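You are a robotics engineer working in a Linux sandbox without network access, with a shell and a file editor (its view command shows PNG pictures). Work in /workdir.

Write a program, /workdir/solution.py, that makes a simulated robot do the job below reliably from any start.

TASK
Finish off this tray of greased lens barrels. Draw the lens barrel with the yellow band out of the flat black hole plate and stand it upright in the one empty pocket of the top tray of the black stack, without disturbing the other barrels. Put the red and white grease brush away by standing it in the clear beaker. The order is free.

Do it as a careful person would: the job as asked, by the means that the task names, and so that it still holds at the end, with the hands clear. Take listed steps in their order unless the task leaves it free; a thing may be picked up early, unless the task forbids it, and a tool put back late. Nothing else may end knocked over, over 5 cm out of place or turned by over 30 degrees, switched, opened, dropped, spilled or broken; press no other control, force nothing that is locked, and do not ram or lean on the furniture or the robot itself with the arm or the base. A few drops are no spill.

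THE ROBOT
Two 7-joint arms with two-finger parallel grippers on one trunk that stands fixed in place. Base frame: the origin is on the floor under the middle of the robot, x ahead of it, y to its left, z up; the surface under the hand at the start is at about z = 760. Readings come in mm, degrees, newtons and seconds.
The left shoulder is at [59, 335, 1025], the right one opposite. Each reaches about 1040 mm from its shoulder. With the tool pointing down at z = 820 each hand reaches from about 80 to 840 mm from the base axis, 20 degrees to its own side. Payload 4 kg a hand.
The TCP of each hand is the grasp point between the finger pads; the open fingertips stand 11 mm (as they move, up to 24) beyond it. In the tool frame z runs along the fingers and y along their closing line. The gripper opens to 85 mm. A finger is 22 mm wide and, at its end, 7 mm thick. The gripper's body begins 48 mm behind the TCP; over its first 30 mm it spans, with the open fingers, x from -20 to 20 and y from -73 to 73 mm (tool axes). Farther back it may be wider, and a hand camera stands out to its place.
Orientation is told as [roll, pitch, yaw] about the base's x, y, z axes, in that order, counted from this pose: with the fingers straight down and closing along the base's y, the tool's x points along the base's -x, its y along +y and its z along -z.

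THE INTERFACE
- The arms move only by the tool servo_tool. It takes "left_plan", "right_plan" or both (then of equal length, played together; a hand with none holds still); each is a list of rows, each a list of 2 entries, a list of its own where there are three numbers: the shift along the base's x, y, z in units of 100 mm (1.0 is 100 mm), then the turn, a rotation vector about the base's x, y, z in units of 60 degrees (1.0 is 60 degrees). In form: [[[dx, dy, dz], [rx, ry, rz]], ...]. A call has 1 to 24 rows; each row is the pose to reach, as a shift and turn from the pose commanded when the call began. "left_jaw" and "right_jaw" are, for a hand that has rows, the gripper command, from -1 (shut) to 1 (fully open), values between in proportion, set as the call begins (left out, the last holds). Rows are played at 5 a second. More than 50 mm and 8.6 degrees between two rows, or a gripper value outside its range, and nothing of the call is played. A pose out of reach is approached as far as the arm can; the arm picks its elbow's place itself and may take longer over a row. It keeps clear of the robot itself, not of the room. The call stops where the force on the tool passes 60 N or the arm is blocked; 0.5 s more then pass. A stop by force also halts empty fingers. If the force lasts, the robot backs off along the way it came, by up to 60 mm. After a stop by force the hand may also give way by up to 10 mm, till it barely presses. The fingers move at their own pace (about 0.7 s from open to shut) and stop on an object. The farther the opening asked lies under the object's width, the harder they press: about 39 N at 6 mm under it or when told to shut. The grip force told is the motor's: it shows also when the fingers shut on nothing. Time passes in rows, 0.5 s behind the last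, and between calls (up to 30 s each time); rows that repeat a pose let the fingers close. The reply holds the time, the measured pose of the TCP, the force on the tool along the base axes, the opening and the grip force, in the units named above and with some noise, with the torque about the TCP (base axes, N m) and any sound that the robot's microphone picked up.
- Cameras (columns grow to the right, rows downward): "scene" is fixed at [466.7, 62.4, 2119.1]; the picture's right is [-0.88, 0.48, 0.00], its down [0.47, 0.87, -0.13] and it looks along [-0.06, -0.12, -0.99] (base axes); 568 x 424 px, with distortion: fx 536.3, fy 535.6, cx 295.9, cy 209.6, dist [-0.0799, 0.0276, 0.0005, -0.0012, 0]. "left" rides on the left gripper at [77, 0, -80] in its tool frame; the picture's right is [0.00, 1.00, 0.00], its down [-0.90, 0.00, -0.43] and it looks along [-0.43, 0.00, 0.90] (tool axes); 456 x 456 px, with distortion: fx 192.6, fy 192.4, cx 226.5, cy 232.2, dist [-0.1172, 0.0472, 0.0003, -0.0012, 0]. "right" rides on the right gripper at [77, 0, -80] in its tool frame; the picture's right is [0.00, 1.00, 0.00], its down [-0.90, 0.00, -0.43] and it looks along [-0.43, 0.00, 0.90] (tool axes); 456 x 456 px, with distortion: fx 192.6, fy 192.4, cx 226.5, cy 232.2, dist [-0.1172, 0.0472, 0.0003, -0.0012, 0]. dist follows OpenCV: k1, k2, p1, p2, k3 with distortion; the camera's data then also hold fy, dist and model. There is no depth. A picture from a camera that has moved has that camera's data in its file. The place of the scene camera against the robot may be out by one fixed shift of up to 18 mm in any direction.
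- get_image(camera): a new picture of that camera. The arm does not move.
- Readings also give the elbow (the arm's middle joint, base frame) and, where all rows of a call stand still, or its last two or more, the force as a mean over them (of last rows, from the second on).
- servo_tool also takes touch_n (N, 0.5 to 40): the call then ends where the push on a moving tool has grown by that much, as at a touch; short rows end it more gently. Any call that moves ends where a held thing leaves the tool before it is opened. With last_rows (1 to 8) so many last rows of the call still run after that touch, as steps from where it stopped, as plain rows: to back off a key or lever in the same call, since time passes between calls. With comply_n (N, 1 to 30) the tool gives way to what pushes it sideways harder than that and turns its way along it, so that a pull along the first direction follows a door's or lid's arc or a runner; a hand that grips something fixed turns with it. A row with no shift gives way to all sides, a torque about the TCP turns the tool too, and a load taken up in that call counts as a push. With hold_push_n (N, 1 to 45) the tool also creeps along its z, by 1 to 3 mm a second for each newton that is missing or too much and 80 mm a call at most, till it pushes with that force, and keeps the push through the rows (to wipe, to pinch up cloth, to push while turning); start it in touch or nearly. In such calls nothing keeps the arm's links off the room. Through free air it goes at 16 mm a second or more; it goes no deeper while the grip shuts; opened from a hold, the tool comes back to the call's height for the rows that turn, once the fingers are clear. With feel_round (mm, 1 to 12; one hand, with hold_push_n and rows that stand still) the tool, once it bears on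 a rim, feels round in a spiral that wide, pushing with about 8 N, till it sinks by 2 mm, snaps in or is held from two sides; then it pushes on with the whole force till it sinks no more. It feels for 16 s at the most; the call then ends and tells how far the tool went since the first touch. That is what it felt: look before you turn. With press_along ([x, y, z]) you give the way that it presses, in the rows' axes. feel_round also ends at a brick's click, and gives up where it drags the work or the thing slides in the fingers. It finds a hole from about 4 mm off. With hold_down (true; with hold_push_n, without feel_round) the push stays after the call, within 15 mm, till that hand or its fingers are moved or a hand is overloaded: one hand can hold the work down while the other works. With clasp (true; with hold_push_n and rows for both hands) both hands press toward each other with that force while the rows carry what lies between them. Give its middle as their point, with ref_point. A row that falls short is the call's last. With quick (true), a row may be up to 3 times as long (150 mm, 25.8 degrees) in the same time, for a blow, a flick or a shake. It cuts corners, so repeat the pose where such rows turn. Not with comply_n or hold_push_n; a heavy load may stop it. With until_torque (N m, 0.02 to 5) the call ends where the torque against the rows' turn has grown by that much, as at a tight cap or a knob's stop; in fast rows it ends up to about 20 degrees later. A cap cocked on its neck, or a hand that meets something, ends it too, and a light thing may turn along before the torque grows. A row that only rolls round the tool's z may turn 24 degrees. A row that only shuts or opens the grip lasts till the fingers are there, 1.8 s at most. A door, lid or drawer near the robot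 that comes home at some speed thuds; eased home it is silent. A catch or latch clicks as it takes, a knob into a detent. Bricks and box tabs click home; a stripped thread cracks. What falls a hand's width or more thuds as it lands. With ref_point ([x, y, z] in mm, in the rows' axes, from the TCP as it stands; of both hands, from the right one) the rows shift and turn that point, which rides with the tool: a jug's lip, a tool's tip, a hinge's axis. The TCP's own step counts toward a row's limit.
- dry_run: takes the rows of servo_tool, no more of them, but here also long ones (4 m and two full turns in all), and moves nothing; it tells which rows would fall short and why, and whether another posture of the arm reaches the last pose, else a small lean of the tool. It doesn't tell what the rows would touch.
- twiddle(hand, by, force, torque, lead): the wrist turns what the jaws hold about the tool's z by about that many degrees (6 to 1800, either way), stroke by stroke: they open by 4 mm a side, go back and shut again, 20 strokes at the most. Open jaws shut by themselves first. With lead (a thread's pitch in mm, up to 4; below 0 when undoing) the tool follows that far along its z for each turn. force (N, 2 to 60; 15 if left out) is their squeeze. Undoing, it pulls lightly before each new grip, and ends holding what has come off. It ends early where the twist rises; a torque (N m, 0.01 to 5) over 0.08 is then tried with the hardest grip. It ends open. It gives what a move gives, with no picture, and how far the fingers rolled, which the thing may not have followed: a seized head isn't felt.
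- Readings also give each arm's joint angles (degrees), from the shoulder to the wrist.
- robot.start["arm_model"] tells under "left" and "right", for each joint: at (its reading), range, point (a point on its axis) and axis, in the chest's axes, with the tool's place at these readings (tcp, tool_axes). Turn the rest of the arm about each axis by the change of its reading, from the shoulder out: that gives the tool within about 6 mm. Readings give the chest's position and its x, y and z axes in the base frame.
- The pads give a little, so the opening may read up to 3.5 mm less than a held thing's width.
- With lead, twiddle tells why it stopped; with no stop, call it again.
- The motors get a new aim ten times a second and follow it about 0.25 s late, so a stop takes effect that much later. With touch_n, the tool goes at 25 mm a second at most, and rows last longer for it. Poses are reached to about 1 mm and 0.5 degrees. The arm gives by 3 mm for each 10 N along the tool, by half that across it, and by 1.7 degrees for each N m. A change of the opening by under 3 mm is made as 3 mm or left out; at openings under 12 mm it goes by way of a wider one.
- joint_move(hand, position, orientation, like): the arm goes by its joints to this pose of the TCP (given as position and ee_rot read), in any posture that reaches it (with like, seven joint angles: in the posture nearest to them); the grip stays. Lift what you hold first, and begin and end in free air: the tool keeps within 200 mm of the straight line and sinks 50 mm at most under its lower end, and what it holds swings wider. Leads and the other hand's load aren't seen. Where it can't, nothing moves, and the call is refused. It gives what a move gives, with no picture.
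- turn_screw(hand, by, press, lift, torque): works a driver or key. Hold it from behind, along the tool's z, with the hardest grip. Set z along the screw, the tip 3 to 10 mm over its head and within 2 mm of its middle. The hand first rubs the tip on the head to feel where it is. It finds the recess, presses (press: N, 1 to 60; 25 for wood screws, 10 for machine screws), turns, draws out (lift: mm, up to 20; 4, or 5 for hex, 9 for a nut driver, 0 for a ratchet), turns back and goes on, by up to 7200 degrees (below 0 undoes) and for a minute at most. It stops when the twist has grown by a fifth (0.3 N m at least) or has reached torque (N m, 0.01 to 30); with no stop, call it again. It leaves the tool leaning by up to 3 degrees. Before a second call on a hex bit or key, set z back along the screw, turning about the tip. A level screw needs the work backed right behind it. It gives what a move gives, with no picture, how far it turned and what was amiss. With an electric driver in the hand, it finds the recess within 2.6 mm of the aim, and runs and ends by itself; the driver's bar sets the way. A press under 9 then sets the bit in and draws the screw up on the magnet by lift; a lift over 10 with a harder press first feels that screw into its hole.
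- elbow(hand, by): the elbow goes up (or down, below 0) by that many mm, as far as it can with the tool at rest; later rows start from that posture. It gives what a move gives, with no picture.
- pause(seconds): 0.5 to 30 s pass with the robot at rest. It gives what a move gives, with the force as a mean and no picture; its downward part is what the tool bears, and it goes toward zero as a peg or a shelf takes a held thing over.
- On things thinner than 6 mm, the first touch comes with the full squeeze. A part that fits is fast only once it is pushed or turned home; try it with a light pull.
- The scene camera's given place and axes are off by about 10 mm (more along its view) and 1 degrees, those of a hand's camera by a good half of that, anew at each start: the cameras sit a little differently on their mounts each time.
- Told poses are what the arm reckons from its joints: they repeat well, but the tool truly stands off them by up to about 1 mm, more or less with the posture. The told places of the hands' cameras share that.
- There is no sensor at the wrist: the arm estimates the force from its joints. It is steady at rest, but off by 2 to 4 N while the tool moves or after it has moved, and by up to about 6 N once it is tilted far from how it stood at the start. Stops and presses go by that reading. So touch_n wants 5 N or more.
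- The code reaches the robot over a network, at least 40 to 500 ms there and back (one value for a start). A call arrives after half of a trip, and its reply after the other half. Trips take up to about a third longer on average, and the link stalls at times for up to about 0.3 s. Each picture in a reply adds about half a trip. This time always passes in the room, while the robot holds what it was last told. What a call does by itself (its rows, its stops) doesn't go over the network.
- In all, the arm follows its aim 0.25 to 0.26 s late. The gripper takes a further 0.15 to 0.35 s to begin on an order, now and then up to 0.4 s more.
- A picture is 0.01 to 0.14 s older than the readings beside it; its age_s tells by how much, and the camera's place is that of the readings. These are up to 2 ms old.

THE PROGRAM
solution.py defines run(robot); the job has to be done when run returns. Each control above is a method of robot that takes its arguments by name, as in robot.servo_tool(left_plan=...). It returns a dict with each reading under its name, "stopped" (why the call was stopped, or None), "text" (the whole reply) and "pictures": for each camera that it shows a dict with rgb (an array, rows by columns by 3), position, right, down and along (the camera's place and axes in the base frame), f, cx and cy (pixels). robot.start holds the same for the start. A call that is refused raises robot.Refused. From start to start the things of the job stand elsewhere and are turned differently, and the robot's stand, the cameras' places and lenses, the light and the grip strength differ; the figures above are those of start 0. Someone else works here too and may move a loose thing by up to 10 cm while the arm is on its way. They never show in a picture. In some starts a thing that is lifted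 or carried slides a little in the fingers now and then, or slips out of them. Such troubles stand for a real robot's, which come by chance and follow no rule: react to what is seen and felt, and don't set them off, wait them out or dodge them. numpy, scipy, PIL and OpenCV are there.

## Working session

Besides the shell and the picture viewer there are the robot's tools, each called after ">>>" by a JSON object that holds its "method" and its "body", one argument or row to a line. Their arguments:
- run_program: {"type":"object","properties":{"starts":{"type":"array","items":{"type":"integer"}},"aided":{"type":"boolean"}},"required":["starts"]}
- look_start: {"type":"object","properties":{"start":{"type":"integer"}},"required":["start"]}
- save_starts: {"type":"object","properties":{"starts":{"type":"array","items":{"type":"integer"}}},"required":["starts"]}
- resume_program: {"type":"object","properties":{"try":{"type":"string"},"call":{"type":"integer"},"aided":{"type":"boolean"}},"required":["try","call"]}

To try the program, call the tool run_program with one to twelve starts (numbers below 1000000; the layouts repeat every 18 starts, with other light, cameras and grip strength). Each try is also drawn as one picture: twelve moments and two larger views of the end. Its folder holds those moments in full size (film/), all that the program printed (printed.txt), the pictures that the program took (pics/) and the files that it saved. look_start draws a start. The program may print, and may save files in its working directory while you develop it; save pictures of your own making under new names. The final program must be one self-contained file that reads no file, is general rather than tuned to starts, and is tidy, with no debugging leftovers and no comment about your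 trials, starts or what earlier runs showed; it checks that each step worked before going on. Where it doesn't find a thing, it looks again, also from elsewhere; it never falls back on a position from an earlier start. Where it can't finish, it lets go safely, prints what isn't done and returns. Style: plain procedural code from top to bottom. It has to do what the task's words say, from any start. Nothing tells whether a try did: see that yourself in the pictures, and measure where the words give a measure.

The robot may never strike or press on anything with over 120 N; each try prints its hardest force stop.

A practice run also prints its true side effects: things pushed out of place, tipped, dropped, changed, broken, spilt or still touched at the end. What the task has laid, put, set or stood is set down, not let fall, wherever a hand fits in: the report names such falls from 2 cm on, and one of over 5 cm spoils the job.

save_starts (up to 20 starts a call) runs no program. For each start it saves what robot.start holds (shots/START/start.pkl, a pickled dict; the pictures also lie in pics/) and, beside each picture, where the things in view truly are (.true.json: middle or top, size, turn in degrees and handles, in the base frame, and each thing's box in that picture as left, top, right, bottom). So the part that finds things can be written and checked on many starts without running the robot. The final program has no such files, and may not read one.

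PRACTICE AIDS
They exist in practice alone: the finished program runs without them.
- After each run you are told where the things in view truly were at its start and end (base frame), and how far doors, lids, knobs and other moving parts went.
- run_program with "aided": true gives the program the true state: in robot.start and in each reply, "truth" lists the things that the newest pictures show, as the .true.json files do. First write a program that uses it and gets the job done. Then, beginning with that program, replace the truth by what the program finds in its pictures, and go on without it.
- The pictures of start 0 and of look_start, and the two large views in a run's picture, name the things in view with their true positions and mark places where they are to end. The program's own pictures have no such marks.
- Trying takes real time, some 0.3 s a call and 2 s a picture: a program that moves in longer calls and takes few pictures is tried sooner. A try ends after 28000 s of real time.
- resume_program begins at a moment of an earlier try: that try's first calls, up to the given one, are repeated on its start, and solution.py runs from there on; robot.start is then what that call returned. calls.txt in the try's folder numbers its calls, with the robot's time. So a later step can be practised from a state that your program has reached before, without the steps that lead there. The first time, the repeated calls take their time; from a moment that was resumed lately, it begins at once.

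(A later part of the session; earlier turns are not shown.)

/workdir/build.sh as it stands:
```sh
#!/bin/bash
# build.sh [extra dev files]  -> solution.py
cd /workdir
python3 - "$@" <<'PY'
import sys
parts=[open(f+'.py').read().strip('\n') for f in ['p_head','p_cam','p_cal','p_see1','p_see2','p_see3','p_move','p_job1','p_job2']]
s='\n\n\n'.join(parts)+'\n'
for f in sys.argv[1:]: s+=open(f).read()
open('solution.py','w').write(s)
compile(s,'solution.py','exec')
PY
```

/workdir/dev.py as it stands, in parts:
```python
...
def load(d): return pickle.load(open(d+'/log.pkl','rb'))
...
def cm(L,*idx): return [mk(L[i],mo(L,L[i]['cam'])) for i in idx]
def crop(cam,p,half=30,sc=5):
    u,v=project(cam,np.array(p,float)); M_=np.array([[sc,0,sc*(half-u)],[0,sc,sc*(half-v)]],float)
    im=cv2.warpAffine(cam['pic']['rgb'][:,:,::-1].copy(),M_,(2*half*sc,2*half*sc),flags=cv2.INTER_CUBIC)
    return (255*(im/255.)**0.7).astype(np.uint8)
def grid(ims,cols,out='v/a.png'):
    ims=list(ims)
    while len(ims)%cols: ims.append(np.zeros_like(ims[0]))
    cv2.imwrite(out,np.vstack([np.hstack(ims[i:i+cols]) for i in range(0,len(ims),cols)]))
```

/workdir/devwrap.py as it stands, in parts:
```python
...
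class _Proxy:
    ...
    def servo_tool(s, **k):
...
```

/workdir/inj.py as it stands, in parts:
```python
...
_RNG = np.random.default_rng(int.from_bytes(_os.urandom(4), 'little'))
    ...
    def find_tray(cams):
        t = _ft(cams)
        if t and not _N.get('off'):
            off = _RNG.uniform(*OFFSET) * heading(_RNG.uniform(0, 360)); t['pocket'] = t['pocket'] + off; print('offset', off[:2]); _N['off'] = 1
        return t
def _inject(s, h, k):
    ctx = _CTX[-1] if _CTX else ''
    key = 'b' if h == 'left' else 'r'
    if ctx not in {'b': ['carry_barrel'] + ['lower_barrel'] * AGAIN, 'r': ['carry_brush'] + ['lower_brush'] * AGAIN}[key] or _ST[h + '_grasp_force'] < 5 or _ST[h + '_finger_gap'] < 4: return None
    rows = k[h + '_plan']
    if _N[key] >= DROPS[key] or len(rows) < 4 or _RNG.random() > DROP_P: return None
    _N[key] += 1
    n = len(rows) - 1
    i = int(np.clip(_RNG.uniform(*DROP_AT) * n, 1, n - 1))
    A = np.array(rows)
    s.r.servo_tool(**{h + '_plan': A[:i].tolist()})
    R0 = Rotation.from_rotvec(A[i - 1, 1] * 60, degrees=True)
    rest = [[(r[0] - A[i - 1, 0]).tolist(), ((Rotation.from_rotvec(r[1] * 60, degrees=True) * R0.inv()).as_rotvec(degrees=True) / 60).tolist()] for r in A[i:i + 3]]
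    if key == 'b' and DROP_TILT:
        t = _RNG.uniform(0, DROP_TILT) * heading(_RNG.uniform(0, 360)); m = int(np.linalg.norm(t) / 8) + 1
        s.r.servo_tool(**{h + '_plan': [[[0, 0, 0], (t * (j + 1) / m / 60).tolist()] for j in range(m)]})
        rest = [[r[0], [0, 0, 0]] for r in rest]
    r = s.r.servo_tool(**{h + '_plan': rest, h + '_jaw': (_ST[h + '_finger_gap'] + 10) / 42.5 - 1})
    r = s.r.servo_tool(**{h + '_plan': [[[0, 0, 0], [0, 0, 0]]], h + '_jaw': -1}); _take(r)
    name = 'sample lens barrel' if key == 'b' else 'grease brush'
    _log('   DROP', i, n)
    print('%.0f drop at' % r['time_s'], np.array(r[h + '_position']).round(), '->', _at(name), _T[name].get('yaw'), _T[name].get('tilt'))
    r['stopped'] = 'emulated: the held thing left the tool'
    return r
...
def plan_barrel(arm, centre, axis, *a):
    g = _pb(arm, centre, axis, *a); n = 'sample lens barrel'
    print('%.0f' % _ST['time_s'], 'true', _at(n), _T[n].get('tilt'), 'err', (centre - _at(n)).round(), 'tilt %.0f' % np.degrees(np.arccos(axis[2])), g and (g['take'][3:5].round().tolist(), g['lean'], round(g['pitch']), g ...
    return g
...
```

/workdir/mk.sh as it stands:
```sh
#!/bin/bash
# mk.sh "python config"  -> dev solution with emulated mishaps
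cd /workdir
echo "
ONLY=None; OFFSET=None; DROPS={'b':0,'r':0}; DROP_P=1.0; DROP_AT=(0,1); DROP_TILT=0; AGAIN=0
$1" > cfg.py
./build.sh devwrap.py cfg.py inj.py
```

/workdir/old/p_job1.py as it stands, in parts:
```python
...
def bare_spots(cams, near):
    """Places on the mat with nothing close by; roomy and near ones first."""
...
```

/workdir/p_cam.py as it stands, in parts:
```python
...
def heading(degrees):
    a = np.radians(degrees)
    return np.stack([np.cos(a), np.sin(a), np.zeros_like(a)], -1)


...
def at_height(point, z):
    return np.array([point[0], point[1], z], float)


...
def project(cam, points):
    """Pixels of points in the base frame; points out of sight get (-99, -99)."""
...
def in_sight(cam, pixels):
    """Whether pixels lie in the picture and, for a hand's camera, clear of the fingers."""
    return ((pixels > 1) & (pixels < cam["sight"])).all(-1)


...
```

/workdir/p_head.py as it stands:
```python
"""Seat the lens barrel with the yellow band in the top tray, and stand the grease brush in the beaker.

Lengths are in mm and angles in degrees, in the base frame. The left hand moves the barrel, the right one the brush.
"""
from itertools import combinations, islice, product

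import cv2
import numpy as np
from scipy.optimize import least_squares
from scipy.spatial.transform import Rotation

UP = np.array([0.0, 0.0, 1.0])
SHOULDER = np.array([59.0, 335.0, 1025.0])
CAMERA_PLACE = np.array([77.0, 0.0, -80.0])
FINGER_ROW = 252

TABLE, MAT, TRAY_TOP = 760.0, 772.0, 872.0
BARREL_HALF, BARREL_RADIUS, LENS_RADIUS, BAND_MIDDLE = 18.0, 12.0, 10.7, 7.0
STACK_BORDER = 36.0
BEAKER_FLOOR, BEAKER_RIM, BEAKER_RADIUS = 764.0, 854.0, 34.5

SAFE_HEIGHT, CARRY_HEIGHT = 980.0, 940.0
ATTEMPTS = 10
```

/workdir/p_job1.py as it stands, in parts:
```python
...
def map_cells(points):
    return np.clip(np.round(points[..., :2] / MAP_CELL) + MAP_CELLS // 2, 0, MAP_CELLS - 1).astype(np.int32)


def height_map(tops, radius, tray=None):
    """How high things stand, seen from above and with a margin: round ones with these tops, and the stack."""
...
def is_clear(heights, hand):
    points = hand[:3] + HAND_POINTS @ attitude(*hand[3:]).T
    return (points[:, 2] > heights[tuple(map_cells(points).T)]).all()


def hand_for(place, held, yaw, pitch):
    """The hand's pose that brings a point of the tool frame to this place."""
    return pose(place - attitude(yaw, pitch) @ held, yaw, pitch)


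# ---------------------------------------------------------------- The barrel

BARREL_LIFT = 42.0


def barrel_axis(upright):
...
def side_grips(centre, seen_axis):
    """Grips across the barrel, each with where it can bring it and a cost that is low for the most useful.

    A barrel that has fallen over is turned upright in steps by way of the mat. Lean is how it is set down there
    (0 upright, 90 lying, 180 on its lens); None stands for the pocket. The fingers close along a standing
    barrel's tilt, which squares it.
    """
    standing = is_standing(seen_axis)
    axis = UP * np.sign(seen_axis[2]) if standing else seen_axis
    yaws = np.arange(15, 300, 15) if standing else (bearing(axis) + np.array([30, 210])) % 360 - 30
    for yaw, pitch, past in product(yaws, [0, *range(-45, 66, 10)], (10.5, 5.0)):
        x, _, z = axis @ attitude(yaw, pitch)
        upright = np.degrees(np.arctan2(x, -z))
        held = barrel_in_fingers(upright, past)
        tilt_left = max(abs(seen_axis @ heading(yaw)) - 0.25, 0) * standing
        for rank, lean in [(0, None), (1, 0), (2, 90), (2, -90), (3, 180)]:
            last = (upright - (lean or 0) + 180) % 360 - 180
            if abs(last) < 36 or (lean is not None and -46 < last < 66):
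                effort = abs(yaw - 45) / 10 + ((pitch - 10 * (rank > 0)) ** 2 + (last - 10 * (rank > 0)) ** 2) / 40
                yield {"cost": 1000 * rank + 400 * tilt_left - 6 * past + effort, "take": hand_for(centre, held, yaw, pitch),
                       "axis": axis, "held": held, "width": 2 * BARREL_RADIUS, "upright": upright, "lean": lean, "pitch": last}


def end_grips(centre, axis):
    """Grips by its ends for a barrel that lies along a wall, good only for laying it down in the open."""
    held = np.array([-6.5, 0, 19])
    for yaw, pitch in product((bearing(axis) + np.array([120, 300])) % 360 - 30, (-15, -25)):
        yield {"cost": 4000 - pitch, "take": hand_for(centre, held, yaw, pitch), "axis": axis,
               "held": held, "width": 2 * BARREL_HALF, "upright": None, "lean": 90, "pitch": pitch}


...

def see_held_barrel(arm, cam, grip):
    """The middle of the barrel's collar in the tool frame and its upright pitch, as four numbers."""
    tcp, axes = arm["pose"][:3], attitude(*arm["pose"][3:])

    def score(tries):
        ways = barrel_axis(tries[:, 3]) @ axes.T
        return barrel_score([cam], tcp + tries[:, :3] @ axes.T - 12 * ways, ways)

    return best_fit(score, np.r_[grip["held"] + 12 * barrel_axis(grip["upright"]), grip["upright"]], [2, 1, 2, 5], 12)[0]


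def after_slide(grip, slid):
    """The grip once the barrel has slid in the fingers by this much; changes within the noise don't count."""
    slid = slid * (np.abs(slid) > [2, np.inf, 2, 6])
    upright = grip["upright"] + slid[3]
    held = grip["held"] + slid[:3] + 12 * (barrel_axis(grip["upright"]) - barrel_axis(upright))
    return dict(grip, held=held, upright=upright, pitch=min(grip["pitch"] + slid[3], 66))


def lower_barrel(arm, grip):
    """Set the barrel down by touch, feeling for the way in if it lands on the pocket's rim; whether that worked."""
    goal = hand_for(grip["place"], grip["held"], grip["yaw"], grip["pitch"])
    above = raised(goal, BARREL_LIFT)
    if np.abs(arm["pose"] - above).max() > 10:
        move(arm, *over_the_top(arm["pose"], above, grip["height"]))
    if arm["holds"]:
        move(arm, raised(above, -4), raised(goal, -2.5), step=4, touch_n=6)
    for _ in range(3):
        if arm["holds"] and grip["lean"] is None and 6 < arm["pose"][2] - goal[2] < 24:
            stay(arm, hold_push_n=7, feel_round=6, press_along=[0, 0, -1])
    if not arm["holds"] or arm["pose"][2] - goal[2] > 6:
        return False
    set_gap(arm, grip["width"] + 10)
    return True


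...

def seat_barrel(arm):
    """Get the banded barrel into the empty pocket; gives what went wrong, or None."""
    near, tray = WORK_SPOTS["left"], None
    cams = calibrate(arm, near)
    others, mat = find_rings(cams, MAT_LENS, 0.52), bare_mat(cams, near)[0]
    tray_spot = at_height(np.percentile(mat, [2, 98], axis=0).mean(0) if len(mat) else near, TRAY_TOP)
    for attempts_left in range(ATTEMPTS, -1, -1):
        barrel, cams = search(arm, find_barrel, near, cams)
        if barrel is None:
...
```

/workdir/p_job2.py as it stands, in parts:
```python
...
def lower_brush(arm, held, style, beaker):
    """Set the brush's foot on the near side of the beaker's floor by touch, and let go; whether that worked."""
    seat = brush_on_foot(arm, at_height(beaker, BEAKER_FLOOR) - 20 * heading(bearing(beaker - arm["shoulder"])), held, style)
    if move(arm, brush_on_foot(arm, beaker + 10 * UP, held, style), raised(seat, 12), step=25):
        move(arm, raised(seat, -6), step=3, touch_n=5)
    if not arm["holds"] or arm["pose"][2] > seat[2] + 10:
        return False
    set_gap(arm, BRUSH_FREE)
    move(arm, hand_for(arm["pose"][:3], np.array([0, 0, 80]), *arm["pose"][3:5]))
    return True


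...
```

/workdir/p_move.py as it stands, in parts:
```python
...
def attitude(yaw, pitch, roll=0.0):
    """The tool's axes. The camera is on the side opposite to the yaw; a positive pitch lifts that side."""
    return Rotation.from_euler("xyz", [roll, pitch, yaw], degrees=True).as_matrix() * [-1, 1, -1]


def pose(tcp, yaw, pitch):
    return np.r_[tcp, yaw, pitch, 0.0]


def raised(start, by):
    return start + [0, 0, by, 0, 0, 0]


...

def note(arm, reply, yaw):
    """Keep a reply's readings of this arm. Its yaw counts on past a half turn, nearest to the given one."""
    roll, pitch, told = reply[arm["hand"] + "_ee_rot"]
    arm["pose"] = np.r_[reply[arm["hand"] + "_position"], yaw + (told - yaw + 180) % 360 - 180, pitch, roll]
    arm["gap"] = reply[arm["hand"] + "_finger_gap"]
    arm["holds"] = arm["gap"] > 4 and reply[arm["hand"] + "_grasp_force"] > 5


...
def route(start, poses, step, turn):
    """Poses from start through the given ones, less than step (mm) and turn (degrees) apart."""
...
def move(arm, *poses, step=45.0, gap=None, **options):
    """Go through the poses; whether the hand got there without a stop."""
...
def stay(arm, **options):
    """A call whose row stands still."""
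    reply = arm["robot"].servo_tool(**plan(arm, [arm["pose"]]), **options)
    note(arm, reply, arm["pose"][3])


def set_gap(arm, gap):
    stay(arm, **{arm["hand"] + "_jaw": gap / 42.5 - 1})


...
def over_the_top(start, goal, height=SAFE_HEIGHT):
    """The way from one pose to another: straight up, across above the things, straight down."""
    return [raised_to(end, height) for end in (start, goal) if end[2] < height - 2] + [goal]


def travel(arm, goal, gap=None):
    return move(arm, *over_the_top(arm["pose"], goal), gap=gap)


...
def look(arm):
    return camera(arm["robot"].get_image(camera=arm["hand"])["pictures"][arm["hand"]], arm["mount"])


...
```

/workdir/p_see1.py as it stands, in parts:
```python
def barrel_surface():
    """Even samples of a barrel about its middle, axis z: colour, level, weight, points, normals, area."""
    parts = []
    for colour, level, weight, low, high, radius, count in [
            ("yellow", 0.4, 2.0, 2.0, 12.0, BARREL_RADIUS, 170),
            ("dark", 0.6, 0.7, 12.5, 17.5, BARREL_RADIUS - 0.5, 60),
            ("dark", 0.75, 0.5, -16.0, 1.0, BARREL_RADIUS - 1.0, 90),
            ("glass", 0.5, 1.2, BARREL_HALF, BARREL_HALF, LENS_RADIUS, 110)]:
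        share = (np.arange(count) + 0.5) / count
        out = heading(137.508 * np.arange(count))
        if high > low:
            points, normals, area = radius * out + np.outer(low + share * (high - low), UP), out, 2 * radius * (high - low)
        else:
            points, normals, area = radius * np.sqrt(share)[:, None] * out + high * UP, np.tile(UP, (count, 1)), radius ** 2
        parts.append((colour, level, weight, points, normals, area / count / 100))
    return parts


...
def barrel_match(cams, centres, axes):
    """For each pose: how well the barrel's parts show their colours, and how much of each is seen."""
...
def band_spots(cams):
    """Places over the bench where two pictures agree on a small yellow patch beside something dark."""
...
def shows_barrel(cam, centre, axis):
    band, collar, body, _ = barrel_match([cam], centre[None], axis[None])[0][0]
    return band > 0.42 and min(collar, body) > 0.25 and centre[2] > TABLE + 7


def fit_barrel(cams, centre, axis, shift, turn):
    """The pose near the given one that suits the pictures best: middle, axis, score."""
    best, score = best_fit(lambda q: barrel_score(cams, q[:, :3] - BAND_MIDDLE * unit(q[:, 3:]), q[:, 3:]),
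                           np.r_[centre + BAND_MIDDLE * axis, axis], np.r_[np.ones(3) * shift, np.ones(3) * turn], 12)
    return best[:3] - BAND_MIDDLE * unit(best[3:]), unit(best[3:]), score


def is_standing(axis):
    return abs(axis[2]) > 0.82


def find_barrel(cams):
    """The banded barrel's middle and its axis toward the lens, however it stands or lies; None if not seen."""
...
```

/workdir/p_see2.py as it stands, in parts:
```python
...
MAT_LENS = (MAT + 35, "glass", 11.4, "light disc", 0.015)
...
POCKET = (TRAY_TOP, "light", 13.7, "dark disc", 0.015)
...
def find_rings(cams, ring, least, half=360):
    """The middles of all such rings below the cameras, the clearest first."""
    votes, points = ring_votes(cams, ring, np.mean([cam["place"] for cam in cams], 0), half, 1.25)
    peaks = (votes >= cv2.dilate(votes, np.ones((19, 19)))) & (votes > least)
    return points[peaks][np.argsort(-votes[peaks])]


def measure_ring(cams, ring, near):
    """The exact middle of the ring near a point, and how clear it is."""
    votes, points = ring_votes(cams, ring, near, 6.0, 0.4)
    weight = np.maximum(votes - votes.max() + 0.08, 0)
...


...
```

>>> {"method": "run_program", "body": {
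  "starts": [10,11,13,14,15,16],
  "aided": true
}}

```text
start 10: the program ran to its end; ended at 86 s after 62 calls; force stops 0; side effects: sample was dropped, not set down; picture: runs/014_start10/film.png
truly, at the start (base frame, mm): sample lens barrel middle [484.0, 44.0, 790.0], turned -90.0 degrees; front right pocket top [488.0, 167.0, 854.0], turned -77.0 degrees; grease brush middle [434.0, -211.0, 764.0], turned 65.0 degrees; beaker top [750.0, -170.0, 764.0], turned -90.0 degrees; lens barrel middle [478.0, 211.0, 872.0], turned -90.0 degrees; lens barrel middle [533.0, 178.0, 872.0], turned -90.0 degrees; lens barrel middle [468.0, 255.0, 872.0], turned -90.0 degrees; lens barrel middle [523.0, 222.0, 872.0], turned -90.0 degrees; lens barrel middle [513.0, 266.0, 872.0], turned -90.0 degrees; lens barrel middle [578.0, 188.0, 872.0], turned -90.0 degrees; lens barrel middle [458.0, 299.0, 872.0], turned -90.0 degrees; lens barrel middle [568.0, 232.0, 872.0], turned -90.0 degrees; lens barrel middle [503.0, 309.0, 872.0], turned -90.0 degrees; lens barrel middle [558.0, 276.0, 872.0], turned -90.0 degrees; top blister tray middle [562.0, 254.0, 862.0], turned -77.0 degrees; greased lens barrel middle [622.0, 198.0, 872.0], turned -137.0 degrees
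truly, at the end (base frame, mm): sample lens barrel middle [486.0, 122.0, 790.0], turned -87.0 degrees; front right pocket top [488.0, 167.0, 854.0], turned -77.0 degrees; grease brush middle [434.0, -211.0, 764.0], turned 65.0 degrees; beaker top [750.0, -170.0, 764.0], turned -90.0 degrees; lens barrel middle [458.0, 299.0, 872.0], turned -90.0 degrees; lens barrel middle [503.0, 309.0, 872.0], turned -90.0 degrees; lens barrel middle [548.0, 320.0, 872.0], turned -90.0 degrees; lens barrel middle [468.0, 255.0, 872.0], turned -90.0 degrees; lens barrel middle [513.0, 266.0, 872.0], turned -90.0 degrees; greased lens barrel middle [592.0, 330.0, 872.0], turned -136.0 degrees; lens barrel middle [558.0, 276.0, 872.0], turned -90.0 degrees; greased lens barrel middle [602.0, 286.0, 872.0], turned -128.0 degrees; lens barrel middle [478.0, 211.0, 872.0], turned -90.0 degrees; lens barrel middle [523.0, 222.0, 872.0], turned -90.0 degrees; greased lens barrel middle [637.0, 340.0, 872.0], turned 154.0 degrees; top blister tray middle [562.0, 254.0, 862.0], turned -77.0 degrees
35 true [484.  44. 790.] 0 err [-1.  1.  0.] tilt 6 ([45.0, 0.0], None, 0, [488.0, 167.0, 872.0], 45, 24.0, 940)
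50 drop at [488. 167. 940.] -> [486. 122. 790.] -87.0 0
50 ['carry_barrel'] emulated: the held thing left the tool
78 true [486. 122. 790.] 0 err [-1.  2.  0.] tilt 1 None
Not done: the barrel with the yellow band is not in the tray; the hand has no room to take it.
t 86 pics 26 takes 1/0

start 11: the program ran to its end; ended at 109 s after 65 calls; force stops 0; side effects: none; picture: runs/014_start11/film.png
truly, at the start (base frame, mm): sample lens barrel middle [534.0, 94.0, 790.0], turned -90.0 degrees; front right pocket top [538.0, 217.0, 854.0], turned -77.0 degrees; grease brush middle [484.0, -161.0, 764.0], turned 65.0 degrees; beaker top [800.0, -120.0, 764.0], turned -90.0 degrees; lens barrel middle [528.0, 261.0, 872.0], turned -90.0 degrees; lens barrel middle [518.0, 305.0, 872.0], turned -90.0 degrees; lens barrel middle [583.0, 228.0, 872.0], turned -90.0 degrees; lens barrel middle [573.0, 272.0, 872.0], turned -90.0 degrees; lens barrel middle [508.0, 349.0, 872.0], turned -90.0 degrees; lens barrel middle [563.0, 315.0, 872.0], turned -90.0 degrees; lens barrel middle [553.0, 359.0, 872.0], turned -90.0 degrees; lens barrel middle [628.0, 238.0, 872.0], turned -90.0 degrees; lens barrel middle [618.0, 282.0, 872.0], turned -90.0 degrees; lens barrel middle [484.0, 128.0, 790.0], turned -150.0 degrees; lens barrel middle [608.0, 326.0, 872.0], turned -90.0 degrees; top blister tray middle [612.0, 303.0, 862.0], turned -77.0 degrees
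truly, at the end (base frame, mm): sample lens barrel middle [539.0, 216.0, 872.0], turned -112.0 degrees; front right pocket top [538.0, 217.0, 854.0], turned -77.0 degrees; grease brush middle [484.0, -161.0, 764.0], turned 65.0 degrees; beaker top [800.0, -120.0, 764.0], turned -90.0 degrees; lens barrel middle [508.0, 349.0, 872.0], turned -90.0 degrees; lens barrel middle [553.0, 359.0, 872.0], turned -90.0 degrees; lens barrel middle [518.0, 305.0, 872.0], turned -90.0 degrees; lens barrel middle [563.0, 315.0, 872.0], turned -90.0 degrees; lens barrel middle [598.0, 370.0, 872.0], turned -90.0 degrees; lens barrel middle [528.0, 261.0, 872.0], turned -90.0 degrees; lens barrel middle [608.0, 326.0, 872.0], turned -90.0 degrees; lens barrel middle [573.0, 272.0, 872.0], turned -90.0 degrees; clear tray cover middle [519.0, -559.0, 858.0], turned -100.0 degrees; greased lens barrel middle [642.0, 380.0, 872.0], turned -136.0 degrees; clear tray cover middle [519.0, -559.0, 850.0], turned -100.0 degrees; top blister tray middle [612.0, 303.0, 862.0], turned -77.0 degrees
31 ['seat_barrel'] left short
40 true [534.  94. 790.] 0 err [ 0. -0. -1.] tilt 10 ([45.0, 0.0], None, 0, [539.0, 216.0, 872.0], 45, 24.0, 940)
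58 drop at [539. 216. 940.] -> [563. 217. 890.] -111.0 0
58 ['carry_barrel'] emulated: the held thing left the tool
71 true [563. 217. 890.] 0 err [ 0. -0. -0.] tilt 7 ([45.0, -5.0], None, -5, [539.0, 216.0, 872.0], 45, 24.0, 940)
t 109 pics 25 takes 2/0

start 13: the program ran to its end; ended at 97 s after 65 calls; force stops 0; side effects: none; picture: runs/014_start13/film.png
truly, at the start (base frame, mm): sample lens barrel middle [534.0, -6.0, 790.0], turned -90.0 degrees; front right pocket top [538.0, 117.0, 854.0], turned -77.0 degrees; grease brush middle [484.0, -261.0, 764.0], turned 65.0 degrees; beaker top [800.0, -220.0, 764.0], turned -90.0 degrees; lens barrel middle [528.0, 161.0, 872.0], turned -90.0 degrees; lens barrel middle [583.0, 128.0, 872.0], turned -90.0 degrees; lens barrel middle [518.0, 205.0, 872.0], turned -90.0 degrees; lens barrel middle [573.0, 172.0, 872.0], turned -90.0 degrees; lens barrel middle [563.0, 215.0, 872.0], turned -90.0 degrees; lens barrel middle [508.0, 249.0, 872.0], turned -90.0 degrees; lens barrel middle [628.0, 138.0, 872.0], turned -90.0 degrees; lens barrel middle [618.0, 182.0, 872.0], turned -90.0 degrees; lens barrel middle [553.0, 259.0, 872.0], turned -90.0 degrees; lens barrel middle [608.0, 226.0, 872.0], turned -90.0 degrees; top blister tray middle [612.0, 203.0, 862.0], turned -77.0 degrees; lens barrel middle [484.0, 28.0, 790.0], turned -150.0 degrees
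truly, at the end (base frame, mm): sample lens barrel middle [539.0, 117.0, 872.0], turned -84.0 degrees; front right pocket top [538.0, 117.0, 854.0], turned -77.0 degrees; grease brush middle [484.0, -261.0, 764.0], turned 65.0 degrees; beaker top [800.0, -220.0, 764.0], turned -90.0 degrees; lens barrel middle [508.0, 249.0, 872.0], turned -90.0 degrees; lens barrel middle [553.0, 259.0, 872.0], turned -90.0 degrees; lens barrel middle [598.0, 270.0, 872.0], turned -90.0 degrees; lens barrel middle [518.0, 205.0, 872.0], turned -90.0 degrees; lens barrel middle [563.0, 215.0, 872.0], turned -90.0 degrees; black mesh dust cover middle [512.0, -421.0, 794.0], its own corners [[447.0, -378.0, 762.0], [408.0, -476.0, 763.0], [606.0, -520.0, 765.0], [604.0, -328.0, 762.0]], 65% lying open; greased lens barrel middle [642.0, 280.0, 872.0], turned -136.0 degrees; lens barrel middle [608.0, 226.0, 872.0], turned -90.0 degrees; lens barrel middle [528.0, 161.0, 872.0], turned -90.0 degrees; lens barrel middle [573.0, 172.0, 872.0], turned -90.0 degrees; greased lens barrel middle [652.0, 236.0, 872.0], turned -128.0 degrees; greased lens barrel middle [687.0, 290.0, 872.0], turned 155.0 degrees
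31 ['seat_barrel'] left short
39 true [534.  -6. 790.] 0 err [ 0. -0. -0.] tilt 9 ([45.0, 0.0], None, 0, [539.0, 116.0, 872.0], 45, 24.0, 940)
54 drop at [539. 115. 940.] -> [548.  96. 890.] -86.0 0
54 ['carry_barrel'] emulated: the held thing left the tool
64 true [548.  96. 890.] 0 err [0. 1. 0.] tilt 4 ([45.0, 0.0], None, 0, [539.0, 116.0, 872.0], 45, 24.0, 940)
t 97 pics 25 takes 2/0

start 14: the program ran to its end; ended at 72 s after 54 calls; force stops 0; side effects: sample was dropped, not set down; picture: runs/014_start14/film.png
truly, at the start (base frame, mm): sample lens barrel middle [434.0, 94.0, 790.0], turned -90.0 degrees; front right pocket top [438.0, 217.0, 854.0], turned -77.0 degrees; grease brush middle [384.0, -161.0, 764.0], turned 65.0 degrees; beaker top [751.0, -130.0, 764.0], turned -52.0 degrees; lens barrel middle [428.0, 261.0, 872.0], turned -90.0 degrees; lens barrel middle [483.0, 228.0, 872.0], turned -90.0 degrees; lens barrel middle [473.0, 272.0, 872.0], turned -90.0 degrees; lens barrel middle [418.0, 305.0, 872.0], turned -90.0 degrees; lens barrel middle [463.0, 315.0, 872.0], turned -90.0 degrees; lens barrel middle [528.0, 238.0, 872.0], turned -90.0 degrees; lens barrel middle [408.0, 349.0, 872.0], turned -90.0 degrees; lens barrel middle [518.0, 282.0, 872.0], turned -90.0 degrees; lens barrel middle [453.0, 359.0, 872.0], turned -90.0 degrees; lens barrel middle [508.0, 326.0, 872.0], turned -90.0 degrees; top blister tray middle [512.0, 303.0, 862.0], turned -77.0 degrees; greased lens barrel middle [572.0, 248.0, 872.0], turned -137.0 degrees
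truly, at the end (base frame, mm): sample lens barrel middle [489.0, 176.0, 784.0], turned -117.0 degrees; front right pocket top [438.0, 217.0, 854.0], turned -77.0 degrees; grease brush middle [384.0, -161.0, 764.0], turned 65.0 degrees; beaker top [751.0, -130.0, 764.0], turned -52.0 degrees; lens barrel middle [453.0, 359.0, 872.0], turned -90.0 degrees; lens barrel middle [498.0, 370.0, 872.0], turned -90.0 degrees; lens barrel middle [408.0, 349.0, 872.0], turned -90.0 degrees; lens barrel middle [463.0, 315.0, 872.0], turned -90.0 degrees; lens barrel middle [508.0, 326.0, 872.0], turned -90.0 degrees; greased lens barrel middle [542.0, 380.0, 872.0], turned -136.0 degrees; lens barrel middle [418.0, 305.0, 872.0], turned -90.0 degrees; greased lens barrel middle [552.0, 336.0, 872.0], turned -128.0 degrees; lens barrel middle [473.0, 272.0, 872.0], turned -90.0 degrees; top blister tray middle [512.0, 303.0, 862.0], turned -77.0 degrees; lens barrel middle [518.0, 282.0, 872.0], turned -90.0 degrees; greased lens barrel middle [587.0, 390.0, 872.0], turned 154.0 degrees
36 true [434.  94. 790.] 0 err [-0.  1. -1.] tilt 12 ([45.0, 0.0], None, 0, [438.0, 216.0, 872.0], 45, 24.0, 940)
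49 drop at [438. 216. 940.] -> [489. 176. 784.] -117.0 90
49 ['carry_barrel'] emulated: the held thing left the tool
68 true [489. 176. 784.] 90 err [ 0. -0.  0.] tilt 90 None
Not done: the barrel with the yellow band is not in the tray; the hand has no room to take it.
t 72 pics 22 takes 1/0

start 15: the program ran to its end; ended at 90 s after 65 calls; force stops 0; side effects: none; picture: runs/014_start15/film.png
truly, at the start (base frame, mm): sample lens barrel middle [484.0, 44.0, 790.0], turned -90.0 degrees; front right pocket top [488.0, 167.0, 854.0], turned -77.0 degrees; grease brush middle [434.0, -211.0, 764.0], turned 65.0 degrees; beaker top [750.0, -170.0, 764.0], turned -90.0 degrees; lens barrel middle [478.0, 211.0, 872.0], turned -90.0 degrees; lens barrel middle [468.0, 255.0, 872.0], turned -90.0 degrees; lens barrel middle [523.0, 222.0, 872.0], turned -90.0 degrees; lens barrel middle [533.0, 178.0, 872.0], turned -90.0 degrees; lens barrel middle [458.0, 299.0, 872.0], turned -90.0 degrees; lens barrel middle [513.0, 266.0, 872.0], turned -90.0 degrees; lens barrel middle [503.0, 309.0, 872.0], turned -90.0 degrees; lens barrel middle [568.0, 232.0, 872.0], turned -90.0 degrees; lens barrel middle [578.0, 188.0, 872.0], turned -90.0 degrees; lens barrel middle [558.0, 276.0, 872.0], turned -90.0 degrees; top blister tray middle [562.0, 254.0, 862.0], turned -77.0 degrees; lens barrel middle [548.0, 320.0, 872.0], turned -90.0 degrees
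truly, at the end (base frame, mm): sample lens barrel middle [488.0, 166.0, 872.0], turned -95.0 degrees; front right pocket top [488.0, 167.0, 854.0], turned -77.0 degrees; grease brush middle [434.0, -211.0, 764.0], turned 65.0 degrees; beaker top [750.0, -170.0, 764.0], turned -90.0 degrees; lens barrel middle [458.0, 299.0, 872.0], turned -90.0 degrees; lens barrel middle [503.0, 309.0, 872.0], turned -90.0 degrees; lens barrel middle [548.0, 320.0, 872.0], turned -90.0 degrees; lens barrel middle [468.0, 255.0, 872.0], turned -90.0 degrees; lens barrel middle [513.0, 266.0, 872.0], turned -90.0 degrees; greased lens barrel middle [592.0, 330.0, 872.0], turned -136.0 degrees; lens barrel middle [558.0, 276.0, 872.0], turned -90.0 degrees; greased lens barrel middle [602.0, 286.0, 872.0], turned -128.0 degrees; lens barrel middle [478.0, 211.0, 872.0], turned -90.0 degrees; lens barrel middle [523.0, 222.0, 872.0], turned -90.0 degrees; greased lens barrel middle [637.0, 340.0, 872.0], turned 155.0 degrees; top blister tray middle [562.0, 254.0, 862.0], turned -77.0 degrees
36 true [484.  44. 790.] 0 err [-1.  2. -0.] tilt 10 ([45.0, 0.0], None, 0, [488.0, 168.0, 872.0], 45, 24.0, 940)
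50 drop at [488. 167. 940.] -> [477. 136. 890.] -95.0 0
50 ['carry_barrel'] emulated: the held thing left the tool
59 true [477. 136. 890.] 0 err [-0.  2. -0.] tilt 2 ([45.0, 0.0], None, 0, [488.0, 168.0, 872.0], 45, 24.0, 940)
t 90 pics 25 takes 2/0

start 16: the program ran to its end; ended at 140 s after 89 calls; force stops 0; side effects: none; picture: runs/014_start16/film.png
truly, at the start (base frame, mm): sample lens barrel middle [484.0, 44.0, 790.0], turned -90.0 degrees; front right pocket top [488.0, 167.0, 854.0], turned -77.0 degrees; grease brush middle [434.0, -211.0, 764.0], turned 65.0 degrees; beaker top [763.0, -129.0, 764.0], turned -65.0 degrees; lens barrel middle [478.0, 211.0, 872.0], turned -90.0 degrees; lens barrel middle [533.0, 178.0, 872.0], turned -90.0 degrees; lens barrel middle [523.0, 222.0, 872.0], turned -90.0 degrees; lens barrel middle [468.0, 255.0, 872.0], turned -90.0 degrees; lens barrel middle [578.0, 188.0, 872.0], turned -90.0 degrees; lens barrel middle [513.0, 265.0, 872.0], turned -90.0 degrees; lens barrel middle [568.0, 232.0, 872.0], turned -90.0 degrees; lens barrel middle [458.0, 299.0, 872.0], turned -90.0 degrees; top blister tray middle [562.0, 253.0, 862.0], turned -77.0 degrees; lens barrel middle [558.0, 276.0, 872.0], turned -90.0 degrees; lens barrel middle [503.0, 309.0, 872.0], turned -90.0 degrees; greased lens barrel middle [622.0, 198.0, 872.0], turned -137.0 degrees
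truly, at the end (base frame, mm): sample lens barrel middle [496.0, 40.0, 794.0], turned -178.0 degrees; front right pocket top [488.0, 167.0, 854.0], turned -77.0 degrees; grease brush middle [434.0, -211.0, 764.0], turned 65.0 degrees; beaker top [763.0, -129.0, 764.0], turned -65.0 degrees; lens barrel middle [458.0, 299.0, 872.0], turned -90.0 degrees; lens barrel middle [503.0, 309.0, 872.0], turned -90.0 degrees; lens barrel middle [548.0, 320.0, 872.0], turned -90.0 degrees; lens barrel middle [468.0, 255.0, 872.0], turned -90.0 degrees; lens barrel middle [513.0, 265.0, 872.0], turned -90.0 degrees; greased lens barrel middle [592.0, 330.0, 872.0], turned -136.0 degrees; lens barrel middle [558.0, 276.0, 872.0], turned -90.0 degrees; greased lens barrel middle [602.0, 286.0, 872.0], turned -128.0 degrees; lens barrel middle [478.0, 211.0, 872.0], turned -90.0 degrees; lens barrel middle [523.0, 222.0, 872.0], turned -90.0 degrees; greased lens barrel middle [637.0, 340.0, 872.0], turned 154.0 degrees; top blister tray middle [562.0, 254.0, 862.0], turned -77.0 degrees
36 true [484.  44. 790.] 0 err [ 0.  0. -1.] tilt 5 ([45.0, 0.0], None, 0, [489.0, 167.0, 872.0], 45, 24.0, 940)
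53 drop at [488. 167. 940.] -> [496.  40. 794.] -178.0 180
53 ['carry_barrel'] emulated: the held thing left the tool
106 ['seat_barrel'] left short
121 ['seat_barrel'] left short
Not done: the barrel with the yellow band is not in the tray; it was not found.
129 [] left short
t 140 pics 39 takes 1/0
```

```bash
cd /workdir && cat > t_x.py <<'E'
exec(open('dev.py').read())
L=load('runs/014_start16'); p=np.array([496,40,794.])
ii=[i for i,e in enumerate(L) if e['tag']=='seat_barrel'][4:]
print(ii); ims=[]
for k in range(0,len(ii),4):
    cams=cm(L,*ii[k:k+4])
    print([barrel_match([c],p[None],-UP[None])[0][0].round(2).tolist() if in_sight(c,project(c,p)) else None for c in cams],[s.round().tolist() for s in band_spots(cams) if np.linalg.norm(s-p)<30])
    if k<8: ims+=[crop(c,p,25,5) for c in cams]
grid(ims,4)
E
python3 t_x.py
```

```text
[14, 15, 16, 17, 18, 19, 20, 21, 22, 23, 24, 25, 26, 27, 28, 29, 30, 31, 32, 33, 34, 35, 36, 37, 38]
[[0.66, 0.22, 0.8, 0.0], [0.12, 0.04, 0.61, 0.0], [0.62, 0.48, 0.8, 0.0], [0.65, 0.15, 0.86, 0.0]] [[496.0, 41.0, 770.0]]
[[0.62, 0.0, 0.7, 0.0], [0.47, 0.34, 0.69, 0.0], [0.8, 0.18, 0.85, 0.0], [0.75, 0.23, 0.88, 0.0]] [[496.0, 35.0, 771.0]]
[None, None, [0.01, 0.01, 0.34, 0.0], None] []
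[None, None, [0.77, 0.5, 0.9, 0.0], [0.09, 0.0, 0.63, 0.0]] []
[None, None, None, None] []
[None, [0.89, 0.56, 0.86, 0.0], None, None] [[496.0, 40.0, 777.0]]
[None] []
```

View /workdir/v/a.png

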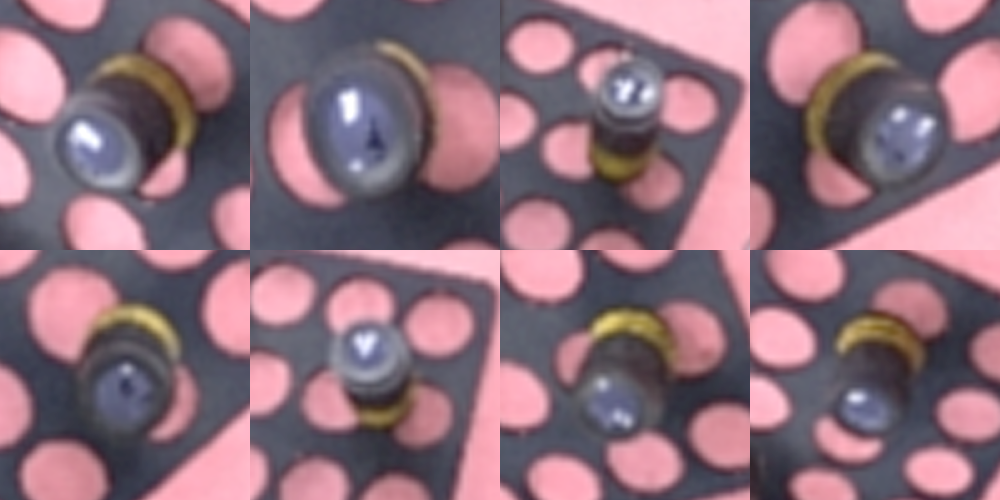

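```bash
cd /workdir && python3 - <<'E'
def sub(a,b):
    global s
    assert a in s,a; s=s.replace(a,b)
s=open('p_see1.py').read()
sub('''            ("glass", 0.5, 1.2, BARREL_HALF, BARREL_HALF, LENS_RADIUS, 110)]:''','''            ("glass", 0.5, 1.2, BARREL_HALF, BARREL_HALF, 10.7, 110),
            ("glass", 0.5, 1.2, -BARREL_HALF, -BARREL_HALF, 8.0, 60)]:''')
sub('''            points, normals, area = radius * np.sqrt(share)[:, None] * out + high * UP, np.tile(UP, (count, 1)), radius ** 2''',
'''            points, normals, area = radius * np.sqrt(share)[:, None] * out + high * UP, np.tile(np.sign(high) * UP, (count, 1)), radius ** 2''')
sub('''    band, collar, body, _ = barrel_match([cam], centre[None], axis[None])[0][0]
    return band > 0.42 and min(collar, body) > 0.25 and centre[2] > TABLE + 7
''','''    band, collar, body, _, foot = barrel_match([cam], centre[None], axis[None])[0][0]
    return band > 0.42 and body > 0.25 and (collar > 0.25 or foot > 0.6) and centre[2] > TABLE + 7
''')
open('p_see1.py','w').write(s)
s=open('p_head.py').read()
sub('BARREL_HALF, BARREL_RADIUS, LENS_RADIUS, BAND_MIDDLE = 18.0, 12.0, 10.7, 7.0','BARREL_HALF, BARREL_RADIUS, BAND_MIDDLE = 18.0, 12.0, 7.0')
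sub('STACK_BORDER = 36.0','STACK_BORDER = 33.0')
open('p_head.py','w').write(s)

s=open('p_job1.py').read()
a=s.index('def end_grips'); b=s.index('def see_held_barrel')
s=s[:a]+'''def clearing_grips(centre, seen_axis):
    """Wide grips that take a barrel however it lies against a wall, good only for setting it down in the open."""
    held = np.array([-6.5, 0, 19 + 6 * is_standing(seen_axis)])
    for yaw, pitch in product(np.arange(-15, 300, 7.5), (-15, -25, -35)):
        yield {"cost": 4000 - pitch + abs(yaw - 45) / 10, "take": hand_for(centre, held, yaw, pitch), "axis": seen_axis,
               "held": held, "opening": 56.0, "upright": None, "lean": 90, "pitch": pitch}


def way_across(start, goal, height):
    """The way to carry the barrel: back along the fingers, across at this height and down to just over the goal."""
    back = backed(start, BARREL_LIFT - 4)
    return [back, *over_the_top(back, raised(goal, BARREL_LIFT), height)]


def setting_pose(grip):
    return hand_for(grip["place"], grip["held"], grip["yaw"], grip["pitch"])


def plan_setting(arm, grip, places, heights, way_in):
    """The grip with the first place and yaw that give room and reach, and a height to carry at; None if there is none."""
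    start = way_in[-1]
    yaws = sorted(range(30, 151, 15), key=lambda yaw: abs(yaw - (start[3] if grip["lean"] is None else 90)))
    pitches = [grip["pitch"]] + {None: [], 0: [0]}.get(grip["lean"], [-35, 55])
    free = (dict(grip, place=place, yaw=yaw) for place, yaw in product(places, yaws)
            if all(is_clear(heights, hand_for(place, grip["held"], yaw, pitch)) for pitch in pitches))
    for setting in islice(free, 8):
        goal = setting_pose(setting)
        height = min(max(start[2], goal[2]) + BARREL_LIFT, CARRY_HEIGHT)
        if not all(is_clear(heights, hand) for hand in route(start, way_across(start, goal, height), 15, 8)):
            height = CARRY_HEIGHT
        if can_reach(arm, *way_in, *way_across(start, goal, height), goal):
            return dict(setting, height=height)
    return None


def plan_barrel(arm, centre, axis, pocket, spots, heights):
    """The best grip for which both the taking and the setting down work out; None if there is none."""
    grips = sorted([*side_grips(centre, axis), *clearing_grips(centre, axis)], key=lambda grip: grip["cost"])
    free = (grip for grip in grips if all(is_clear(heights, backed(grip["take"], by)) for by in (0, BARREL_LIFT)))
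    for grip in islice(free, 120):
        way_in = [*over_the_top(arm["pose"], backed(grip["take"], BARREL_LIFT)), grip["take"]]
        if can_reach(arm, *way_in):
            places = [pocket] if grip["lean"] is None else spots + UP * (BARREL_HALF if grip["lean"] in (0, 180) else BARREL_RADIUS)
            setting = plan_setting(arm, grip, places, heights, way_in)
            if setting:
                return setting
    return None


def take_barrel(arm, centre, grip):
    """Look at the barrel from close by and close the fingers on it; whether it is held."""
    if not travel(arm, backed(grip["take"], BARREL_LIFT), gap=grip["opening"]):
        return False
    cam = look(arm)
    seen = fit_barrel([cam], centre, grip["axis"], np.array([2, 2, 0]), 0)[0]
    if not shows_barrel(cam, seen, grip["axis"]) or np.linalg.norm(seen - centre) > 6:
        return False
    take = hand_for(seen, grip["held"], *grip["take"][3:5])
    move(arm, backed(take, 30), take, step=4, touch_n=8)
    if np.abs(arm["pose"] - take).max() > 5:
        return False
    set_gap(arm, 0)
    return arm["holds"] and 18 < arm["gap"] < grip["opening"] - 11


'''+s[b:]
sub('"width": 2 * BARREL_RADIUS,','"opening": 40.0,')
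a=s.index('def lower_barrel'); b=s.index('def seat_barrel')
s=s[:a]+'''def bring_barrel(arm, grip):
    """Carry the barrel to just over its place; whether it is there and still held."""
    return move(arm, *way_across(arm["pose"], setting_pose(grip), grip["height"])) and arm["holds"]


def lower_barrel(arm, grip):
    """Set the barrel down by touch, feeling for the way in if it lands on the pocket's rim; whether that worked."""
    goal = setting_pose(grip)
    move(arm, raised(goal, BARREL_LIFT - 6), raised(goal, -2.5), step=4, touch_n=6)
    for _ in range(3):
        if arm["holds"] and grip["lean"] is None and 6 < arm["pose"][2] - goal[2] < 24:
            stay(arm, hold_push_n=7, feel_round=6, press_along=[0, 0, -1])
    if not arm["holds"] or arm["pose"][2] - goal[2] > 6:
        return False
    set_gap(arm, arm["gap"] + 10)
    move(arm, backed(arm["pose"], BARREL_LIFT))
    return True


def carry_barrel(arm, grip, spots, heights):
    """Take the held barrel to its place, or if it won't go into the pocket, to the mat; whether it got to its place."""
    if grip["lean"] is not None:
        return bring_barrel(arm, grip) and lower_barrel(arm, grip)
    before = see_held_barrel(arm, look(arm), grip)
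    if bring_barrel(arm, grip):
        cam = look(arm)
        grip = after_slide(grip, see_held_barrel(arm, cam, grip) - before)
        if measure_ring([cam], POCKET, grip["place"])[1] > 0.4 and lower_barrel(arm, grip):
            return True
    aside = arm["holds"] and plan_setting(arm, dict(grip, lean=0), spots + UP * BARREL_HALF, heights, [arm["pose"]])
    if aside and bring_barrel(arm, aside):
        lower_barrel(arm, aside)
    return False


'''+s[b:]
a=s.index('def hand_for'); b=s.index('# ---------------------------------------------------------------- The barrel')
s=s[:a]+s[b:]
open('p_job1.py','w').write(s)
s=open('p_move.py').read()
sub('''def note(arm''','''def hand_for(place, held, yaw, pitch):
    """The hand's pose that brings a point of the tool frame to this place."""
    return pose(place - attitude(yaw, pitch) @ held, yaw, pitch)


def backed(start, by):
    return hand_for(start[:3], np.array([0, 0, by]), *start[3:5])


def note(arm''')
open('p_move.py','w').write(s)
s=open('p_job2.py').read()
sub('''move(arm, hand_for(arm["pose"][:3], np.array([0, 0, 80]), *arm["pose"][3:5]))''','move(arm, backed(arm["pose"], 80))')
open('p_job2.py','w').write(s)
s=open('inj.py').read()
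sub("g['width']","g['opening']")
open('inj.py','w').write(s)
E
cat > t_plan.py <<'E'
exec(open('dev.py').read())
can_reach=lambda arm,*p: -20<=p[-1][3]<=300 and all(-46<=q[4]<=66 for q in p)
L=load('runs/014_start10'); cams=cm(L,8,9,10,11); tray=find_tray(cams); others=find_rings(cm(L,*range(8)),MAT_LENS,0.52)
others=others[np.linalg.norm((others-[484,44,0])[:,:2],axis=1)>18]
heights=height_map(others,BARREL_RADIUS,tray); spots=bare_spots(cm(L,*range(8)),np.array([484,100,790.]))
arm={'pose':pose([500,100,1000],60,0)}; n=heading(283.); t=heading(13.); wall=np.array([488,167,0.])+31.6*n
print('map edge beyond wall',[next(d for d in np.arange(-5,15,.5) if heights[tuple(map_cells(wall+s*t+d*n))]<800) for s in (-20,20,60,100)])
t0=time.time()
for along in (-20,20,70):
  for extra in (-2,4,15):
    row=[]
    for axis in [UP,-UP]+[heading(13.+a) for a in range(0,360,30)]:
        d=12 if abs(axis[2]) else 18*abs(axis@n)+11*abs(axis@t)
        c=at_height(wall+along*t+(d+extra)*n,790 if abs(axis[2]) else 784)
        g=plan_barrel(arm,c,axis,tray['pocket'],spots,heights)
        row.append('   --  ' if g is None else f"{int(g['cost']+500)//1000}:{g['take'][4]:3.0f}{'L' if g['height']<900 else 'H'} ")
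    print(along,extra,''.join(row))
print(time.time()-t0)
L=load('runs/014_start16')
for idx in [(14,15,16,17),(18,19,20,21)]: print(find_barrel(cm(L,*idx)))
E
python3 t_plan.py
```

```text
map edge beyond wall [np.float64(3.0), np.float64(4.0), np.float64(3.0), np.float64(2.5)]
-20 -2 0:-15H 2:-35H    --  4:-15L 2: -5L 2: -5L 2:-25L 4:-15L    --  4:-15L 2:  0L 0: 55H 1:-25H 4:-15L 
-20 4 0:-15H 2:-35H 4:-15L 2: 15H 2: -5L 2: -5L 2:-25L 4:-15L 4:-15L 2: 15H 2:  0L 0: 55H 1:-25H 4:-15L 
-20 15 0:  0H 2:-35H 4:-15L 2: 15H 4:-15L 2: -5L 2:-15L 4:-15L 4:-15L 2: 15H 2:  0L 0: 55H 1:-25H 4:-15L 
20 -2 0:-15H 2:-35H    --  4:-15L 2: 25H 2: 15H 2:-35L 4:-15L    --  4:-15L 1:-25H 1:-35H 1:-35H 4:-15L 
20 4 0:-15H 2:-35H 4:-15L 4:-15L 2: 25H 2: -5L 2:-25L 4:-15L 4:-15L 4:-15L 1:-35H 1:-25H 1:-25H 4:-15L 
20 15 0:  0H 2:-35H 4:-15L 2: 45H 2: -5L 2: -5L 2:-15L 4:-15L 4:-15L 1:-45L 1:-35H 1:-25H 1:-25H 4:-15L 
70 -2 0:-15H 2:-35L    --  4:-15L 4:-15L 2: 15H 4:-15L 4:-15L    --  4:-15L 4:-15L 1:-25H 4:-15L 4:-15L 
70 4 0:-15H 2:-35L 4:-15L 4:-15L 4:-15L 2: -5L 4:-15L 4:-15L 4:-15L 4:-15L 4:-15L 1:-25H 4:-15L 4:-15L 
70 15 0:  0H 2:-35H 4:-15L 4:-15L 4:-15L 2: -5L 2:-15L 4:-15L 4:-15L 4:-15L 4:-15L 2:  0L 2:-15L 4:-15L 
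2.562201738357544
(array([497.1,  38.7, 791.7]), array([ 0.1, -0. , -1. ]))
(array([498. ,  39.8, 790.2]), array([-0. , -0.1, -1. ]))
```

```bash
cd /workdir && python3 - <<'E'
def sub(a,b):
    global s
    assert a in s,a; s=s.replace(a,b)
s=open('p_job1.py').read()
sub('''    held = np.array([-6.5, 0, 19 + 6 * is_standing(seen_axis)])
    for yaw, pitch in product(np.arange(-15, 300, 7.5), (-15, -25, -35)):
        yield {"cost": 4000 - pitch + abs(yaw - 45) / 10, "take": hand_for(centre, held, yaw, pitch), "axis": seen_axis,
               "held": held, "opening": 56.0, "upright": None, "lean": 90, "pitch": pitch}
''','''    depth, lean = (25, 0) if is_standing(seen_axis) else (19, 90)
    for yaw, pitch, aside in product(np.arange(-15, 300, 7.5), (-15, -25), (6.5, 9.5)):
        held = np.array([-aside, 0, depth])
        yield {"cost": 4000 + 10 * aside - pitch + abs(yaw - 45) / 10, "take": hand_for(centre, held, yaw, pitch),
               "axis": seen_axis, "held": held, "opening": 56.0, "lean": lean, "pitch": pitch}
''')
open('p_job1.py','w').write(s)
s=open('inj.py').read()
sub('''        t = _RNG.uniform(0, DROP_TILT) * heading(_RNG.uniform(0, 360)); m = int(np.linalg.norm(t) / 8) + 1
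        s.r.servo_tool(**{h + '_plan': [[[0, 0, 0], (t * (j + 1) / m / 60).tolist()] for j in range(m)]})
''','''        t = _RNG.uniform(0.6, 1) * DROP_TILT * heading(_RNG.uniform(0, 360)); m = int(np.linalg.norm(t) / 8) + 1
        s.r.servo_tool(**{h + '_plan': [[[0, 0, 0], (t * (j + 1) / m / 60).tolist()] for j in range(m)]})
''')
open('inj.py','w').write(s)
E
python3 t_plan.py | cut -c1-130 | grep -c -- '--'; ./mk.sh "ONLY='barrel'; DROPS={'b':1,'r':0}; DROP_AT=(0.45,0.7); DROP_TILT=45"
```

```text
1
```

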